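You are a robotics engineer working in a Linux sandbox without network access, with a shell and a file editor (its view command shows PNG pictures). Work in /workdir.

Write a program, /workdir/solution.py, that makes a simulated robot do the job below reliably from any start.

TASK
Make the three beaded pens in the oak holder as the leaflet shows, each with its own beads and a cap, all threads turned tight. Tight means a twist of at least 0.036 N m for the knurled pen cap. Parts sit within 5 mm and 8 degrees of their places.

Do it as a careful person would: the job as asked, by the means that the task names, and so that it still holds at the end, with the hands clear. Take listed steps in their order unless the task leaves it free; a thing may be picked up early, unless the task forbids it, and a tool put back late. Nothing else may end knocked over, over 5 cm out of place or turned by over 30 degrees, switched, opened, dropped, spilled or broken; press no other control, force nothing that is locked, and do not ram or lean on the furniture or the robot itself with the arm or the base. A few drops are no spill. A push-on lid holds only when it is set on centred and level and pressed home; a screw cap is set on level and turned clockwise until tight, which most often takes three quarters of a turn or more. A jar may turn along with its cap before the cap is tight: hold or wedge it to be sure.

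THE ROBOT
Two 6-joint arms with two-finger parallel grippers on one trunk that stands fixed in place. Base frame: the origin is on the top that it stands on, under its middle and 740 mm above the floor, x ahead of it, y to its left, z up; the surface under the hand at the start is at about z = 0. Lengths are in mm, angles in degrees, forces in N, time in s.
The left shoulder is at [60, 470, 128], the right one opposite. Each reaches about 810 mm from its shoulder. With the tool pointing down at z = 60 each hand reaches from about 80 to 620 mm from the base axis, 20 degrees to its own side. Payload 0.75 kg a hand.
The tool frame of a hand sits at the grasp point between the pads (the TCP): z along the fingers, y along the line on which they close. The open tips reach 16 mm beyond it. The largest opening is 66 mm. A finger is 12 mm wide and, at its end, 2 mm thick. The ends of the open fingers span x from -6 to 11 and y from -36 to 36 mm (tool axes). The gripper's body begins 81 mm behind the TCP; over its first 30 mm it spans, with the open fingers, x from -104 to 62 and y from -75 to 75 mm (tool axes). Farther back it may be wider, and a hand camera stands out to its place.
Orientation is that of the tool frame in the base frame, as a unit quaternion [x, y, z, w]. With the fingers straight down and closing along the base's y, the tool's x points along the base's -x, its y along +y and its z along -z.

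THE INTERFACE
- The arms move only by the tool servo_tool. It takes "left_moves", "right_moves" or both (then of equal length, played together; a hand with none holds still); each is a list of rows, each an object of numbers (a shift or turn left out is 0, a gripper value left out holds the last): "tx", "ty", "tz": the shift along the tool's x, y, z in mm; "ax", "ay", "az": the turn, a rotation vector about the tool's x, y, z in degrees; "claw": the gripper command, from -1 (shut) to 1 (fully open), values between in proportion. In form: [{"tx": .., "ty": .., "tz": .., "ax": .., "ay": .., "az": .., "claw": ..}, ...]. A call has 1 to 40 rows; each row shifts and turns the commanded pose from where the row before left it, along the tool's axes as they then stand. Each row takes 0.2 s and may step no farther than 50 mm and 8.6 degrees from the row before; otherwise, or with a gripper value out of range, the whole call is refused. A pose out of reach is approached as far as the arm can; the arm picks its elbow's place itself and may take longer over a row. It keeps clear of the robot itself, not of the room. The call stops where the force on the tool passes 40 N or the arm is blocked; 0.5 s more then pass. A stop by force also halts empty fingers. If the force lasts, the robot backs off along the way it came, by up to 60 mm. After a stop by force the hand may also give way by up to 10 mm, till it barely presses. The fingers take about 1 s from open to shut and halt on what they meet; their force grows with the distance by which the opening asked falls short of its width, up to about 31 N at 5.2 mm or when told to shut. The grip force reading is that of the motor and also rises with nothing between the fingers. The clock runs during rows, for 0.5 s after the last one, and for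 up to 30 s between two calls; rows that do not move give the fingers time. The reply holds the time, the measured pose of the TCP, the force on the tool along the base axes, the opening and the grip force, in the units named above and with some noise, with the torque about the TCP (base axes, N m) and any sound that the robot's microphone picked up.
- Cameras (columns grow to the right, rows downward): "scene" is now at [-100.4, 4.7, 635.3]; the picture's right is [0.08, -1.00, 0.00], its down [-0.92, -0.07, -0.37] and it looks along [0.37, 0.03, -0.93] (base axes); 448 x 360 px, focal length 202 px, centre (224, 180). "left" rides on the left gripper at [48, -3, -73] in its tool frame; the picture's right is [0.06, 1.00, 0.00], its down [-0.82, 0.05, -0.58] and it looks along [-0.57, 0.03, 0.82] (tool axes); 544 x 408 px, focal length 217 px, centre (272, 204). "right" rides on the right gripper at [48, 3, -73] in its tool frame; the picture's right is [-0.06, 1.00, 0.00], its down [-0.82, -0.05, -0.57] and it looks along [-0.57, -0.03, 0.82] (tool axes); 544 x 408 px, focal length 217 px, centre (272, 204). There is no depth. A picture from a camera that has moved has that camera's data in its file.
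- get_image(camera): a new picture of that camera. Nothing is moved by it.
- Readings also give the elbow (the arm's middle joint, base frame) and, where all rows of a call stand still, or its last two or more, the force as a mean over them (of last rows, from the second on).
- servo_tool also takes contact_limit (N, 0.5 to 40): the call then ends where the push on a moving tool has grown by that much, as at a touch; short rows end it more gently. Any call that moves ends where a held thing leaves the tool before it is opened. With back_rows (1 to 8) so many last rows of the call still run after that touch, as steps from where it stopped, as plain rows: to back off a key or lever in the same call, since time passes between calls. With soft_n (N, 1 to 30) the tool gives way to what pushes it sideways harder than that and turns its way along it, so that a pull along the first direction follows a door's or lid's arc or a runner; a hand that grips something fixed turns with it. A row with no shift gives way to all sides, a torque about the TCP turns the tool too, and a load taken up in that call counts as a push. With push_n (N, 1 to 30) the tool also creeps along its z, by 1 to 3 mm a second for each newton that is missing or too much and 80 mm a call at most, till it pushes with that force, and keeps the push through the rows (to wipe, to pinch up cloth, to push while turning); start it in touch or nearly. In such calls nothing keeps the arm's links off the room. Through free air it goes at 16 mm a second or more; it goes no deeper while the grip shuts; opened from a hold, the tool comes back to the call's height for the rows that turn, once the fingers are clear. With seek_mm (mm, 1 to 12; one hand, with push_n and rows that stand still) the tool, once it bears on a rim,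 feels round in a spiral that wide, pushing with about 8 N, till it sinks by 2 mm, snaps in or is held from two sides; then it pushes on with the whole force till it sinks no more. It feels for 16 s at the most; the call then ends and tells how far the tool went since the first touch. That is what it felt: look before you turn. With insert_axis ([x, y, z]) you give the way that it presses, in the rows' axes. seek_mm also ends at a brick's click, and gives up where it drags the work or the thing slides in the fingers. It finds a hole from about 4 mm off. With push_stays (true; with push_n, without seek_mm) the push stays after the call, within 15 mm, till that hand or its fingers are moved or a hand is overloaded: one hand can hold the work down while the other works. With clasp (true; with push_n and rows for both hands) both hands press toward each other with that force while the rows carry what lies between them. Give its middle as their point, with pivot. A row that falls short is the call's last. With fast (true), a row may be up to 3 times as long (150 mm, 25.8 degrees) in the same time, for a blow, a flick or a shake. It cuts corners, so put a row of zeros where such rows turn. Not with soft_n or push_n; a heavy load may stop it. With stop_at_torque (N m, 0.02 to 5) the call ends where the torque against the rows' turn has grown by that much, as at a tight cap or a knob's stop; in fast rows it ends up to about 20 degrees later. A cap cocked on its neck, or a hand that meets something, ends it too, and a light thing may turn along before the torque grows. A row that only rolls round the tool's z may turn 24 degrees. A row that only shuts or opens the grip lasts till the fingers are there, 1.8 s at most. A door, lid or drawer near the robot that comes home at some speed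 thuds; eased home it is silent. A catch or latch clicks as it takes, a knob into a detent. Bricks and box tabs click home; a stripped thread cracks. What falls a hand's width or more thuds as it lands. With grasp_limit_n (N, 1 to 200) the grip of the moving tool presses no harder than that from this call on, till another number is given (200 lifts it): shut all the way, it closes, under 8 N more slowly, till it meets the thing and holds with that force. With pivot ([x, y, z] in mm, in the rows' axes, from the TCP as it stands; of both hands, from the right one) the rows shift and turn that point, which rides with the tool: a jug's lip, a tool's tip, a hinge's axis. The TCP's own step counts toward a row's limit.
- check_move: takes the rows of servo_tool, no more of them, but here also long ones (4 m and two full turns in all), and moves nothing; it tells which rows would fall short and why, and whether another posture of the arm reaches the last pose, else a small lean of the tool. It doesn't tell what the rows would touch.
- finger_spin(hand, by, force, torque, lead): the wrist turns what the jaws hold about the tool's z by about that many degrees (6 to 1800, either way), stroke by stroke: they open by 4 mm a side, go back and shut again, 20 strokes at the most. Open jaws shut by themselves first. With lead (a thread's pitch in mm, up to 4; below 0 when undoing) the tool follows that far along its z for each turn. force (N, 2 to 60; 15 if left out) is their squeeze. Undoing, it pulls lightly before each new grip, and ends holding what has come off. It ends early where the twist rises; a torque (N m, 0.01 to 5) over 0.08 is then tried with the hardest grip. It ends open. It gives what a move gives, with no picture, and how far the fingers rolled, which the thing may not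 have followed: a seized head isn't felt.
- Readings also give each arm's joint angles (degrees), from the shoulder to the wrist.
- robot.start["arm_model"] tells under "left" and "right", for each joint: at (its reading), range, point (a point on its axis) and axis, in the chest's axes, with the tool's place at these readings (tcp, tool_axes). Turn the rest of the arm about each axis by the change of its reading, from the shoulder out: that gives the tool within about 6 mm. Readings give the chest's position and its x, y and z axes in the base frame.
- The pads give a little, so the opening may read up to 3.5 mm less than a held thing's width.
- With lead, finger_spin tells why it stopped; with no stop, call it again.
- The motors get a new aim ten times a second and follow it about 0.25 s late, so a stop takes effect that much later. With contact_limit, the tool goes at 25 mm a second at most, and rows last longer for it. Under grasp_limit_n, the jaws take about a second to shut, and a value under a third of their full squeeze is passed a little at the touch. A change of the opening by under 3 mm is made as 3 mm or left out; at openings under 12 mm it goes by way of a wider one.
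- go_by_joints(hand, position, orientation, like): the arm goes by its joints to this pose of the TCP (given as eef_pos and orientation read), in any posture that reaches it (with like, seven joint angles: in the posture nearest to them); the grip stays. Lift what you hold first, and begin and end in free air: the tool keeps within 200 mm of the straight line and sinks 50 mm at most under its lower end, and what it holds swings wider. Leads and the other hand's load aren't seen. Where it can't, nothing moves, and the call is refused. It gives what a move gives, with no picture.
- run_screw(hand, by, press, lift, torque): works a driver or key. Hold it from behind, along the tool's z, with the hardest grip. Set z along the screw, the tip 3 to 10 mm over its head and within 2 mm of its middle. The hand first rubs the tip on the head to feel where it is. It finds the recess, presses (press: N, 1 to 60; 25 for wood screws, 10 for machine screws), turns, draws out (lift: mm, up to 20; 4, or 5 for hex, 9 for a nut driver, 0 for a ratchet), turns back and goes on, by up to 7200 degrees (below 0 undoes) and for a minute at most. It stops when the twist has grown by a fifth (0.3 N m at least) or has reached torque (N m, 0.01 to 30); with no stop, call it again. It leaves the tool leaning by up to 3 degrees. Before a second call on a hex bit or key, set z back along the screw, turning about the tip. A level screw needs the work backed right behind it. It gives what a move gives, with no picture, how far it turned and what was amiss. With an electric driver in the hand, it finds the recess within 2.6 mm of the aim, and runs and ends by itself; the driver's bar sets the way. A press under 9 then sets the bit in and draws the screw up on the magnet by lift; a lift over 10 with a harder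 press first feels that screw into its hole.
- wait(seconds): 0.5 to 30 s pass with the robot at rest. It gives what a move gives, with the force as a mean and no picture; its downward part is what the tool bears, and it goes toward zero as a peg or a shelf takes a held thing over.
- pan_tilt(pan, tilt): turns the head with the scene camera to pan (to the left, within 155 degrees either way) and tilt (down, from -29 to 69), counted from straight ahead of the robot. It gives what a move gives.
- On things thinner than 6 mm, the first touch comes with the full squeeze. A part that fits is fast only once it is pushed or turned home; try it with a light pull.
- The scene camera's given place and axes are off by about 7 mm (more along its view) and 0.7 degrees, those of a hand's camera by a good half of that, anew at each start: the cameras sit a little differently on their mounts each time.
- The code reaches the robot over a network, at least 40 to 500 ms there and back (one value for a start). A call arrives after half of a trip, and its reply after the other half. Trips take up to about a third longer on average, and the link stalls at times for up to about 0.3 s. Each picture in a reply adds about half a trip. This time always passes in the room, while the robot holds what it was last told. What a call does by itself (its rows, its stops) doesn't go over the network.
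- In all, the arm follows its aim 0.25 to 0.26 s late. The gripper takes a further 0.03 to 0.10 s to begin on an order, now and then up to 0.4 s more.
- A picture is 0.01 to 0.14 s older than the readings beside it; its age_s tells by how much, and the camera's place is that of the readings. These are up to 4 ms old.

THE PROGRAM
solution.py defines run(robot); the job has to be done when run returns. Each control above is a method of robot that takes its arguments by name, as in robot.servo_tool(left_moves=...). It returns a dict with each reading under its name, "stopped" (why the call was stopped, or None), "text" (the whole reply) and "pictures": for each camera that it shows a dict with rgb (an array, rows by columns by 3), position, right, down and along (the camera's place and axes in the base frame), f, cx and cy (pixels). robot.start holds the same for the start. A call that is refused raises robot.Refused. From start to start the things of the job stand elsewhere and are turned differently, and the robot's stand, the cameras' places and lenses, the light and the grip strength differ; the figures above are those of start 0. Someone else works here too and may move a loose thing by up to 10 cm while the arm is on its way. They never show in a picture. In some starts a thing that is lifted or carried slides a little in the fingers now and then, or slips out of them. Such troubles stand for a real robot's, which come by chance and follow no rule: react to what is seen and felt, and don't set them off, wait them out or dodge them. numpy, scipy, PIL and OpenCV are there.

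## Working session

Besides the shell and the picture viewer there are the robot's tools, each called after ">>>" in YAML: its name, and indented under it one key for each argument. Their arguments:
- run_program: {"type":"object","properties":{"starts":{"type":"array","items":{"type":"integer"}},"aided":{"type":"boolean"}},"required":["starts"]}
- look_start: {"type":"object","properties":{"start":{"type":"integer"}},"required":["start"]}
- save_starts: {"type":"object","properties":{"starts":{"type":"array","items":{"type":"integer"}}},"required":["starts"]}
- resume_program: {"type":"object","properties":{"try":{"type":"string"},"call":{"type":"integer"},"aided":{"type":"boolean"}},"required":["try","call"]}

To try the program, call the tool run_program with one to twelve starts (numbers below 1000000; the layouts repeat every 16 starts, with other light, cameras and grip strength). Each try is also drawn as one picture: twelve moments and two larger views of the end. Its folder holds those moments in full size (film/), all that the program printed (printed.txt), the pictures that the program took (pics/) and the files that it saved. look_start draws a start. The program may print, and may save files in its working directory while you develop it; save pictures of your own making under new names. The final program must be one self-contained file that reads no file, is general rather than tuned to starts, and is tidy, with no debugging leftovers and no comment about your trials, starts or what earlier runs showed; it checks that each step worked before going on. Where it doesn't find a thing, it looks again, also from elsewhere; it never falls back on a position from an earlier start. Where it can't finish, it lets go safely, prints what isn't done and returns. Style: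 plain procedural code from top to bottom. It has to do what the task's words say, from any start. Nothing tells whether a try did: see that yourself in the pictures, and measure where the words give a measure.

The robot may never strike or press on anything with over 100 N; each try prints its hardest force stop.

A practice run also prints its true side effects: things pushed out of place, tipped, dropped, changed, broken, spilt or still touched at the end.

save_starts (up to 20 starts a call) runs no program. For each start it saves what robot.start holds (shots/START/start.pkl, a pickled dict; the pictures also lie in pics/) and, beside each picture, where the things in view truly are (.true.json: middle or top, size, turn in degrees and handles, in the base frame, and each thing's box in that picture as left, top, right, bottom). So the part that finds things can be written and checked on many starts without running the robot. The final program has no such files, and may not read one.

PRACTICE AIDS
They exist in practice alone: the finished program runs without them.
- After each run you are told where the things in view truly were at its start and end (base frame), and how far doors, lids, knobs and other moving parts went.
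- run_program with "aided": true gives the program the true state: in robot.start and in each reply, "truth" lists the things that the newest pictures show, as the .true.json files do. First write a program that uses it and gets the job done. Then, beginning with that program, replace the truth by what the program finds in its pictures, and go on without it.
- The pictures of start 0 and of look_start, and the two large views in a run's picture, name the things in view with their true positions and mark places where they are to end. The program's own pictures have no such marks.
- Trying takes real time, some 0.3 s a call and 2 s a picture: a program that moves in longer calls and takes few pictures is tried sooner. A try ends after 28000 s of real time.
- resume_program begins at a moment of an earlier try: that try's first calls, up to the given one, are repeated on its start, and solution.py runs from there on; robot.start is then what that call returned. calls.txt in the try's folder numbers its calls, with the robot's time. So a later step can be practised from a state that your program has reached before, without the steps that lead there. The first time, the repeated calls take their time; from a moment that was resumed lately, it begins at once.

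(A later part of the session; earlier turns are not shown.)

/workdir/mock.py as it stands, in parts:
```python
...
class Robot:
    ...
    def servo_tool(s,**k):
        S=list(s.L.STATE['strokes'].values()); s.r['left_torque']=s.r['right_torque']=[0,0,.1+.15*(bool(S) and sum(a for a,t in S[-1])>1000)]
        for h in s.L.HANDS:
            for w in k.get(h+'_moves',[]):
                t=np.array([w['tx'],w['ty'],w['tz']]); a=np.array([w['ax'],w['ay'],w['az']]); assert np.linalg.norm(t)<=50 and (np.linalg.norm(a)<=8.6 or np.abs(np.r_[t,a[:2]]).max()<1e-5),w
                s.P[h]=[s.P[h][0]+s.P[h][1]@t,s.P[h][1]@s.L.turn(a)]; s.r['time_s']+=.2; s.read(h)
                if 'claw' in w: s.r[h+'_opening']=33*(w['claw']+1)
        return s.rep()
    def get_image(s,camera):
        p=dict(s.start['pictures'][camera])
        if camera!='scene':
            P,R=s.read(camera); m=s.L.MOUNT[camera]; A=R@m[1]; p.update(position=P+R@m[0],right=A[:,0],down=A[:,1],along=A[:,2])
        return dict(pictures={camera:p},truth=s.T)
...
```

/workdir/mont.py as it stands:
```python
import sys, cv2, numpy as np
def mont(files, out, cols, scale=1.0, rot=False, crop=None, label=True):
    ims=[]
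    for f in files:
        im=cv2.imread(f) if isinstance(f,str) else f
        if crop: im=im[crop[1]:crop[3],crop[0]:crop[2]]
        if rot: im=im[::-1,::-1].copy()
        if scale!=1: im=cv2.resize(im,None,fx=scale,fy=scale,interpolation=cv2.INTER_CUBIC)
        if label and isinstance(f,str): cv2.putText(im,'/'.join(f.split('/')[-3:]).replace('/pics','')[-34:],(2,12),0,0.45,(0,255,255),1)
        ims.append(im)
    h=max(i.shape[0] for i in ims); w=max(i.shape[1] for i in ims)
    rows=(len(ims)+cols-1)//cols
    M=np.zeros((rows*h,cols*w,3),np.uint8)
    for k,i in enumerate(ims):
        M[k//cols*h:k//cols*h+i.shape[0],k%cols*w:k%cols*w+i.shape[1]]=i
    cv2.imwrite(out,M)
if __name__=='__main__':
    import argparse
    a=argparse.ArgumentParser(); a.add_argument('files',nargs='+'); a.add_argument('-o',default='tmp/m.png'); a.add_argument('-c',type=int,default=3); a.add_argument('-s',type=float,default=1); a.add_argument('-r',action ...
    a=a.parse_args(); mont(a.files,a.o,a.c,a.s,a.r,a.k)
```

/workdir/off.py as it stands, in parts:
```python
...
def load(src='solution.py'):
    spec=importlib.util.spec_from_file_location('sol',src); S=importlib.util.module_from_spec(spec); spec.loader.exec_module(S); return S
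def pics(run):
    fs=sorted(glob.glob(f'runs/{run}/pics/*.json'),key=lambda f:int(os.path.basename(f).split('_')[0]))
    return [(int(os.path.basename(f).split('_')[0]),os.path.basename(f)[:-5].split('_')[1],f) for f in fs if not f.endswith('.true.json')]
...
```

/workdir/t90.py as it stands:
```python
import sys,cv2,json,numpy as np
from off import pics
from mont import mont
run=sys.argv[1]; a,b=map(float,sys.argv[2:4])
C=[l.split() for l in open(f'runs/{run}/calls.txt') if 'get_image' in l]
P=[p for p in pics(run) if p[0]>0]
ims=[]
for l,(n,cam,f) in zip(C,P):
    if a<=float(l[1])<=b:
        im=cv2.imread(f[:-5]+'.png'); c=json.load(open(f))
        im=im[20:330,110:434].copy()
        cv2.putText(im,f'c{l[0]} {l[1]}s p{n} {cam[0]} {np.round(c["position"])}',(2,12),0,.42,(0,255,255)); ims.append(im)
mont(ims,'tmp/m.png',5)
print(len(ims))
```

View /workdir/tmp/m.png

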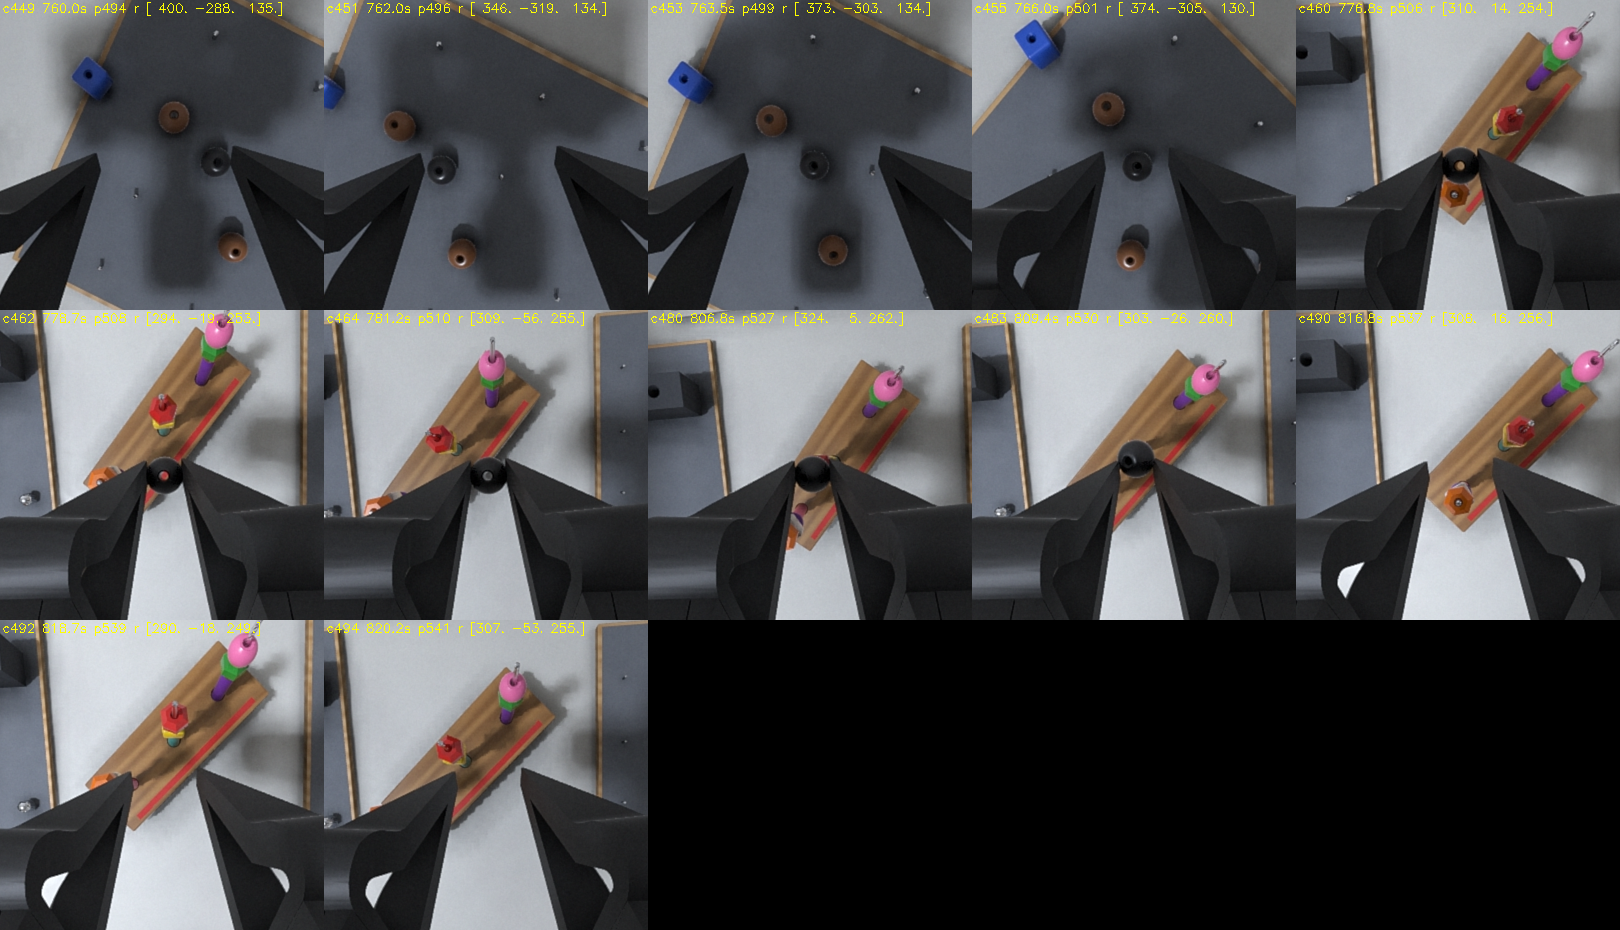

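```bash
cd /workdir && cat mkexp.py; cat exp3.py; cat e1.py | head -60; cat src/h_thread.py | sed -n 50,140p; cat src/dev_log.py
```

```text
import sys
head='''
ST = %s
def setup(robot):
    STATE.update(robot=robot, reply=robot.start, blocks={}, parts={}, failed=[], strokes={'purple': []}, busy='left', chance=np.random.default_rng(0),
                 done={c: list(DESIGN[c]) for c in DESIGN})
    for hand in HANDS:
        STATE[hand] = {k: (None if v is None else np.array(v)) for k, v in ST[hand].items()}
        STATE[hand]['load'] = np.zeros((0, 3)); STATE[hand]['white'] = STATE[hand]['white'].astype(np.float32)
    note_holder(np.array(ST['holder']))
    STATE['H'] = dict(centre=[*ST['holder'][:2], 0], yaw=ST['holder'][2]); STATE['h0'] = STATE['holder']
def tell(what, hand='left'):
    tag(what); look(hand)
    T = [t for t in STATE['truth'] if ('cap' in t['name'] or 'purple pen' in t['name'] or 'blue' in t['name']) and norm(np.array(t['centre'][:2]) - [378, -51]) < 25]
    out(what, 'tcp', pose('right')[0], 'F', np.array(STATE['reply']['right_ft_force']), opening('right'), [(t['name'][:4], *t['centre'], t['yaw'], t['tilt']) for t in T])
''' % open('tmp/st37.txt').read()
open('exp2.py','w').write(head+open(sys.argv[1]).read())


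def run(robot):
    begin(robot)
    for hand in HANDS: set_jaws(hand, 66)
    tag('cal'); calibrate(); mine([0, 0, 0])
    STATE['done'] = dict(pink=['purple', 'white'], teal=['yellow'], purple=['green'])
    note_holder(STATE['holder'])
    survey(OUTLOOKS)
    persist(put_on, is_on, 'teal', 'red')
    print('red is on')
    for hand in HANDS: carefully(park, hand)
def run(robot):
    setup(robot)
    hand, other, colour = 'right', 'left', 'purple'
    stroke = [grip_axes(-70 - 10 * k) for k in range(11)]
    note_hand(other, read_joints(other))
    cap = find_cap(hand, colour)
    way = [viewpoint(hand, cap, axes, CAP_GRIP) for axes in stroke]
    above = viewpoint(hand, cap + 14 * UP, stroke[0], CAP_GRIP)
    travel(hand, viewpoint(hand, cap + 25 * UP, stroke[0], CAP_GRIP), 32)
    arrive(hand, way[0], above - way[0], 1.2)
    tell('before')
    set_jaws(hand, 0)
    tell('shut')
    place, axes = pose(hand)
    for up in (1, 2, 3, 4, 5, 6, 8, 10, 13):
        drive(hand, [joints_for(hand, place + up * UP, axes)] * 3)
        tell('up %d' % up)
    return tip if fits(bead) else None


def dip(hand, goal, depth):
    """Come precisely to joint angles, then go down by the shoulder alone, in short steps, by a depth or till it stalls."""
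    eased = arrive(hand, goal, RUN_UP, .4, 4) + FRICTION * np.sign(RUN_UP) * [.7, 0, .7, .7, .7, .7]
    top = true_pose(hand, goal)[0]
    lever = norm((top - SHOULDER[hand])[:2])
    for asked in np.arange(8, depth + 12, 4):
        follow(hand, [eased + [0, np.degrees((asked - back) / lever), 0, 0, 0, 0] for back in (4, 2, 0)])
        sunk = top[2] - pose(hand)[0][2]
        out('   dip', asked, sunk, pose(hand)[0] - top)  #DEV
        if sunk > depth or asked - sunk > 6:
            break


def look_across(hand, target):
    """A picture of a place over the holder from the side, from as near as there is room."""
    along = {yaw: abs(level(yaw - STATE['holder'][2])[0]) for yaw in YAWS}
    options = [(12 * along[yaw] + abs(lean + 60) / 5, grip_axes(yaw, lean))
               for yaw in YAWS for lean in (-30, -45, -60, -72) if along[yaw] < .92]
    return look_around(hand, target, grid([15], [0], [110, 160, 210])[:, None], options, 32, least=8)


def beads_stay(hand, colour):
    """Look with the other hand whether the bottom bead of a pen is at its usual height."""
    other = HANDS[hand == 'left']
    note_hand(hand, read_joints(hand))
    try:
        tag('pull')  #DEV
        views = look_across(other, socket(colour) + (COLLAR + 17) * UP)
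    finally:
        carefully(park, other)
        unnote_hand()
    low, high = (on_rod(views, colour, DESIGN[colour][0], layer)['colour'] for layer in (0, 1))
    out('pull test', low, high, 'from', views[0]['place'] - socket(colour), STATE['holder'][2], tshow(colour + ' pen'))  #DEV
    return low > max(high, .5)


def cap_is_caught(hand, colour):
    """A cap goes on by only 3 mm, but then carries its pen. Lift it by a bead's height to see that, and set it down again."""
    seat = read_joints(hand)
    rise(hand, 18)
    if carefully(beads_stay, hand, colour):
        return False
    drive(hand, straight(hand, read_joints(hand), seat, 5))
    return True


def bring_onto_rod(hand, kind, colour):
    """Bring the held part onto the rod of a pen."""
    up = STATE[hand]['up']
    lean, roll = heading([-up[2], up[0]]), 0
    for attempt in range(7):
        tip, spots = socket(colour) + ROD_TIP * UP, [spot_at(lean, -5), spot_at(lean, 30, 0, -10)] + rod_spots(lean)
        axes = choose(hand, tip, spots, any_yaw(lean, roll), 32, [colour + ' pen'])
        tag('rod %s %s' % (colour, kind))  #DEV
        views = rod_views(hand, tip, axes, lean)
        check_grip(hand, SHAPES[kind])
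        tip, centre = rod_tip(views, colour), in_hand(kind, views, lean)
        needed = roll_in_hand(views, centre, lean) if SHAPES[kind] == 'round' else 0
        if tip is None:
            find_holder(hand)
        if tip is None or abs(needed - roll) > 7:
            roll = needed
            continue
        aside = 1.2 * level(137 * attempt) * (attempt > 1)  # later tries feel round the place
        dip(hand, viewpoint(hand, tip + aside + (HOVER + 8) * UP, axes, centre), HOVER + 9)
        place, axes = pose(hand)
        out('peck', kind, 'yaw', heading(axes[:, 0]), 'lean', lean, 'centre', (place + axes @ HELD)[2])  #DEV
        tag('peck ' + kind); look(hand); out('     truth', tshow(colour + ' pen'), err(kind, pose(hand)[0] + pose(hand)[1] @ HELD))  #DEV
        if cap_is_caught(hand, colour) if kind == 'cap' else (place + axes @ HELD)[2] < ROD_TIP + 3.5:
            return
        rise(hand, ROD_TIP + 32 - pose(hand)[0][2])
    raise Trouble('the %s part does not go onto the rod' % kind)


def put_on(colour, kind):
    """Put a bead or a cap on the rod of a pen."""
    hand = fetch(kind, socket(colour) + 165 * UP)
    bring_onto_rod(hand, kind, colour)
    let_go(hand, 28)


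def is_on(colour, kind):
    """Look whether a bead is the top one on the rod of a pen."""
    tag('is on ' + kind)  #DEV
    part = on_rod(inspect(colour), colour, kind, len(STATE['done'][colour]))
    out('THREADED', kind, part['clear'], part['colour'], part['centre'] - socket(colour), err(kind, part['centre']))  #DEV
    if fits(part):
        STATE['done'][colour].append(kind)
import pickle
np.set_printoptions(precision=2, suppress=True, linewidth=250)
LOG = []
def out(*a):
    print('%6.1f' % STATE['reply']['time_s'], *[round(float(x), 2) if isinstance(x, (float, np.floating)) else x for x in a], file=open('out.txt', 'a'))
def slim(r): return {k: v for k, v in r.items() if k not in ('pictures', 'truth', 'arm_model', 'text')}
def log_move(hand, aims, last):
    r = STATE['reply']
    if last: LOG.append(dict(kind='move', h=hand, aim=aims[-1], r=slim(r)))
    extra = [l for l in r['text'].split('\n') if not l.startswith(('time_s', 'left_', 'right_', 'chest', 'head')) and 'joints allow' not in l and not l.startswith(('hardest', 'stops so'))]
    if extra: out('   text:', ' | '.join(extra)[:300])
def log_drive(hand, path, way):
    LOG[-1].update(path=np.array(path[-6:]), way=way, sag=STATE[hand]['sag'], q=read_joints(hand))
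def log_pic(camera, reply):
    import sys, copy
    f = sys._getframe(2); names = []
    while f and len(names) < 4: names.append(f.f_code.co_name); f = f.f_back
    LOG.append(dict(kind='pic', h=camera, pic=reply['pictures'][camera], truth=reply.get('truth'), tag=STATE.get('tag', ''), by=[n for n in names if n != 'look'], r=slim(STATE['reply']),
                    arm=copy.deepcopy(STATE.get(camera)), holder=STATE.get('holder')))
    if reply.get('truth') is not None:
        STATE['truth'] = reply['truth']
def tag(t): STATE['tag'] = t
def truth(name):
    return [t for t in STATE.get('truth', []) if name in t['name']]
def tshow(name):
    return [(t['name'], t['centre'], t['yaw'], t['tilt']) for t in truth(name)]
def mine(p):
    if not STATE.get('truth'): return np.array(p, float)
    if 'H' not in STATE:
        STATE['H'] = [t for e in LOG if e['kind'] == 'pic' and e['tag'] == 'cal' for t in e['truth'] if 'holder' in t['name']][-1]; STATE['h0'] = STATE['holder']
    t = STATE['H']; h = STATE['h0']
    return np.r_[h[:2], 0] + rot_z(wrap(h[2] - t['yaw'])) @ (np.array(p) - [*t['centre'][:2], 0])
def err(name, p):
    T = [t for t in STATE.get('truth') or [] if (t['name'].startswith(name) and (name.endswith('pen') or t['name'].endswith('bead'))) or (name == 'cap' and t['name'].endswith('cap'))]
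    if not T: return '-'
    t = min(T, key=lambda t: norm(mine(t['centre']) - p))
    return 'err', p - mine(t['centre']), t['tilt']
def save():
    for e in LOG:
        if e['kind'] == 'pic' and 'rgb' in e['pic']:
            e['pic'] = dict(e['pic']); e['png'] = cv2.imencode('.png', e['pic'].pop('rgb'))[1].tobytes()
    pickle.dump(LOG, open('log.pkl', 'wb'))
```

```bash
cd /workdir && cat > solution.py <<'E'
import numpy as np
from scipy.spatial.transform import Rotation
def tell(robot, what, r):
    print(what, r['time_s'], 'tcp', r['right_eef_pos'], 'F', r['right_ft_force'], 'T', r['right_torque'], 'open', r['right_opening'], 'q', r['right_joint angles'])
    seen = {}
    for cam in ('right', 'scene', 'left'):
        p = robot.get_image(camera=cam)
        for t in p.get('truth') or []:
            if any(k in t['name'] for k in ('teal', 'black', 'red', 'yellow cube', 'holder')):
                seen[t['name']] = (t['centre'], t['yaw'], t['tilt'])
    print('   ', seen)
def run(robot):
    r = robot.start
    tell(robot, 'start', r)
    R = Rotation.from_quat(r['right_orientation']).as_matrix()
    for k in range(6):
        d = R.T @ [0, 0, 5.]
        r = robot.servo_tool(right_moves=[dict(tx=float(d[0]), ty=float(d[1]), tz=float(d[2]))])
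        tell(robot, 'up %d' % (5 * k + 5), r)
E
```

```text
(no output)
```

>>> resume_program:
  try: "049_start101"
  call: 476
  aided: true

```text
start 101: the program ran to its end; ended at 814 s after 27 calls; force stops 0; side effects: bp bead2 is still touched; picture: runs/050_start101/film.png
truly, at the start (base frame, mm): oak pen holder middle [333.0, -11.0, 23.0], turned -41.0 degrees; pink pen blank middle [423.0, 175.0, 82.0], turned -91.0 degrees; purple round bead middle [397.0, -200.0, 16.0], turned -137.0 degrees; white cube bead middle [303.0, -215.0, 16.0], turned -114.0 degrees; orange faceted bead middle [240.0, -365.0, 16.0], turned 80.0 degrees; teal pen blank middle [425.0, 295.0, 82.0], turned -91.0 degrees; yellow cube bead middle [483.0, -247.0, 8.0], turned 152.0 degrees; red faceted bead middle [201.0, -434.0, 8.0], turned 83.0 degrees; black round bead middle [380.0, -295.0, 16.0], turned -123.0 degrees; purple pen blank middle [424.0, 235.0, 82.0], turned -91.0 degrees; green faceted bead middle [122.0, -348.0, 8.0], turned -100.0 degrees; pink round bead middle [261.0, -132.0, 8.0], turned -12.0 degrees; blue cube bead middle [469.0, -306.0, 16.0], turned 167.0 degrees; knurled pen cap middle [269.0, 157.0, 16.0], turned -144.0 degrees; knurled pen cap middle [244.0, 265.0, 16.0], turned -156.0 degrees; brown round bead middle [345.0, -252.0, 16.0], turned -90.0 degrees
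truly, at the end (base frame, mm): oak pen holder middle [332.0, -10.0, 23.0], turned -41.0 degrees; pink pen blank middle [287.0, 29.0, 74.0], turned 62.0 degrees; orange faceted bead middle [287.0, 29.0, 130.0], turned -80.0 degrees; black round bead middle [335.0, -13.0, 164.0], turned -74.0 degrees; purple pen blank middle [377.0, -50.0, 74.0], turned 135.0 degrees; green faceted bead middle [378.0, -50.0, 98.0], turned 120.0 degrees; pink round bead middle [377.0, -50.0, 114.0], turned -18.0 degrees; blue cube bead middle [468.0, -306.0, 16.0], turned 167.0 degrees; knurled pen cap middle [268.0, 157.0, 16.0], turned -144.0 degrees; knurled pen cap middle [207.0, 269.0, 8.0], turned -32.0 degrees; knurled pen cap middle [243.0, 265.0, 16.0], turned -155.0 degrees; yellow tie-dyed t-shirt middle [306.0, 521.0, 34.0], its own corners (two of the hem, then the upper outer ends) [[385.0, 529.0, 2.0], [314.0, 518.0, 1.0], [257.0, 619.0, 1.0], [360.0, 445.0, 1.0]], the middle of its top edge [218.0, 545.0, 8.0], 20% lying open; brown round bead middle [344.0, -253.0, 16.0], turned -90.0 degrees; beaded pen leaflet middle [620.0, -36.0, 133.0], turned -89.0 degrees; pen blank board middle [364.0, 236.0, 23.0], turned -91.0 degrees; bead board middle [344.0, -280.0, 7.0], turned -90.0 degrees
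start 803.5 tcp [327.2, -15.8, 159.3] F [-2.0, -1.8, 8.8] T [-0.07, 0.02, -0.04] open 16.8 q [68.3, 27.0, 0.0, 68.6, -24.4, 75.3, -106.0]
    {'oak pen holder': ([332.0, -10.0, 23.0], -41.0, 0), 'teal pen blank': ([333.0, -10.0, 74.0], -61.0, 2), 'red faceted bead': ([335.0, -10.0, 114.0], -33.0, 2), 'black round bead': ([336.0, -11.0, 149.0], -75.0, 29)}
up 5 805.0 tcp [326.8, -15.8, 158.8] F [-4.8, -10.8, 2.9] T [0.15, -0.24, 0.04] open 16.8 q [68.3, 27.4, 0.0, 68.0, -24.3, 76.2, -106.1]
    {'oak pen holder': ([332.0, -10.0, 23.0], -41.0, 0), 'black round bead': ([335.0, -11.0, 149.0], -75.0, 29)}
up 10 806.5 tcp [325.9, -16.7, 158.6] F [-4.8, -10.9, -1.5] T [0.17, -0.15, -0.05] open 16.6 q [68.2, 27.5, 0.0, 67.6, -23.9, 76.9, -106.4]
    {'oak pen holder': ([332.0, -10.0, 23.0], -41.0, 0), 'black round bead': ([334.0, -12.0, 149.0], -76.0, 30)}
up 15 808.0 tcp [325.7, -17.5, 160.3] F [-5.1, -12.1, -3.6] T [0.11, -0.07, -0.04] open 16.8 q [68.2, 27.7, 0.0, 66.9, -23.7, 77.8, -106.8]
    {'oak pen holder': ([332.0, -10.0, 23.0], -41.0, 0), 'black round bead': ([334.0, -13.0, 151.0], -75.0, 30)}
up 20 809.5 tcp [326.0, -17.2, 165.8] F [-5.4, -12.0, -3.0] T [0.1, -0.12, -0.03] open 16.8 q [68.1, 27.8, 0.0, 65.8, -23.6, 78.8, -107.3]
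    {'oak pen holder': ([332.0, -10.0, 23.0], -41.0, 0), 'black round bead': ([334.0, -13.0, 156.0], -75.0, 30)}
up 25 811.1 tcp [326.4, -17.3, 169.1] F [-4.1, -11.1, -3.1] T [0.05, -0.11, -0.06] open 16.8 q [68.1, 27.8, 0.0, 65.1, -23.5, 79.6, -107.7]
    {'oak pen holder': ([332.0, -10.0, 23.0], -41.0, 0), 'black round bead': ([334.0, -13.0, 159.0], -74.0, 30)}
up 30 812.8 tcp [326.7, -17.4, 174.1] F [-4.3, -10.9, -3.8] T [0.08, -0.13, -0.05] open 16.8 q [68.1, 27.8, 0.0, 64.1, -23.5, 80.5, -108.0]
    {'oak pen holder': ([332.0, -10.0, 23.0], -41.0, 0), 'black round bead': ([335.0, -13.0, 164.0], -74.0, 30)}
```

```bash
cd /workdir && cat > t91.py <<'E'
import sys,cv2,json,numpy as np
from off import pics
from mont import mont
run=sys.argv[1]; p=np.array([333,-10,110.])
ims=[]
for n,cam,f in pics(run):
    c=json.load(open(f)); d=p-c['position']
    if d@c['along']<=0: continue
    u,v=c['cx']+c['f']*(d@c['right'])/(d@c['along']),c['cy']+c['f']*(d@c['down'])/(d@c['along'])
    s={'right':130,'left':65,'scene':65}[cam]
    im=cv2.getRectSubPix(cv2.imread(f[:-5]+'.png'),(s,s),(float(u),float(v)))
    im=cv2.resize(im,(260,260),interpolation=cv2.INTER_CUBIC).copy()
    cv2.putText(im,f'{n} {cam}',(2,12),0,.45,(0,255,255)); ims.append(im)
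print(len(ims)); mont(ims[-21:],'tmp/m.png',6)
E
python t91.py 050_start101
```

```text
21
```

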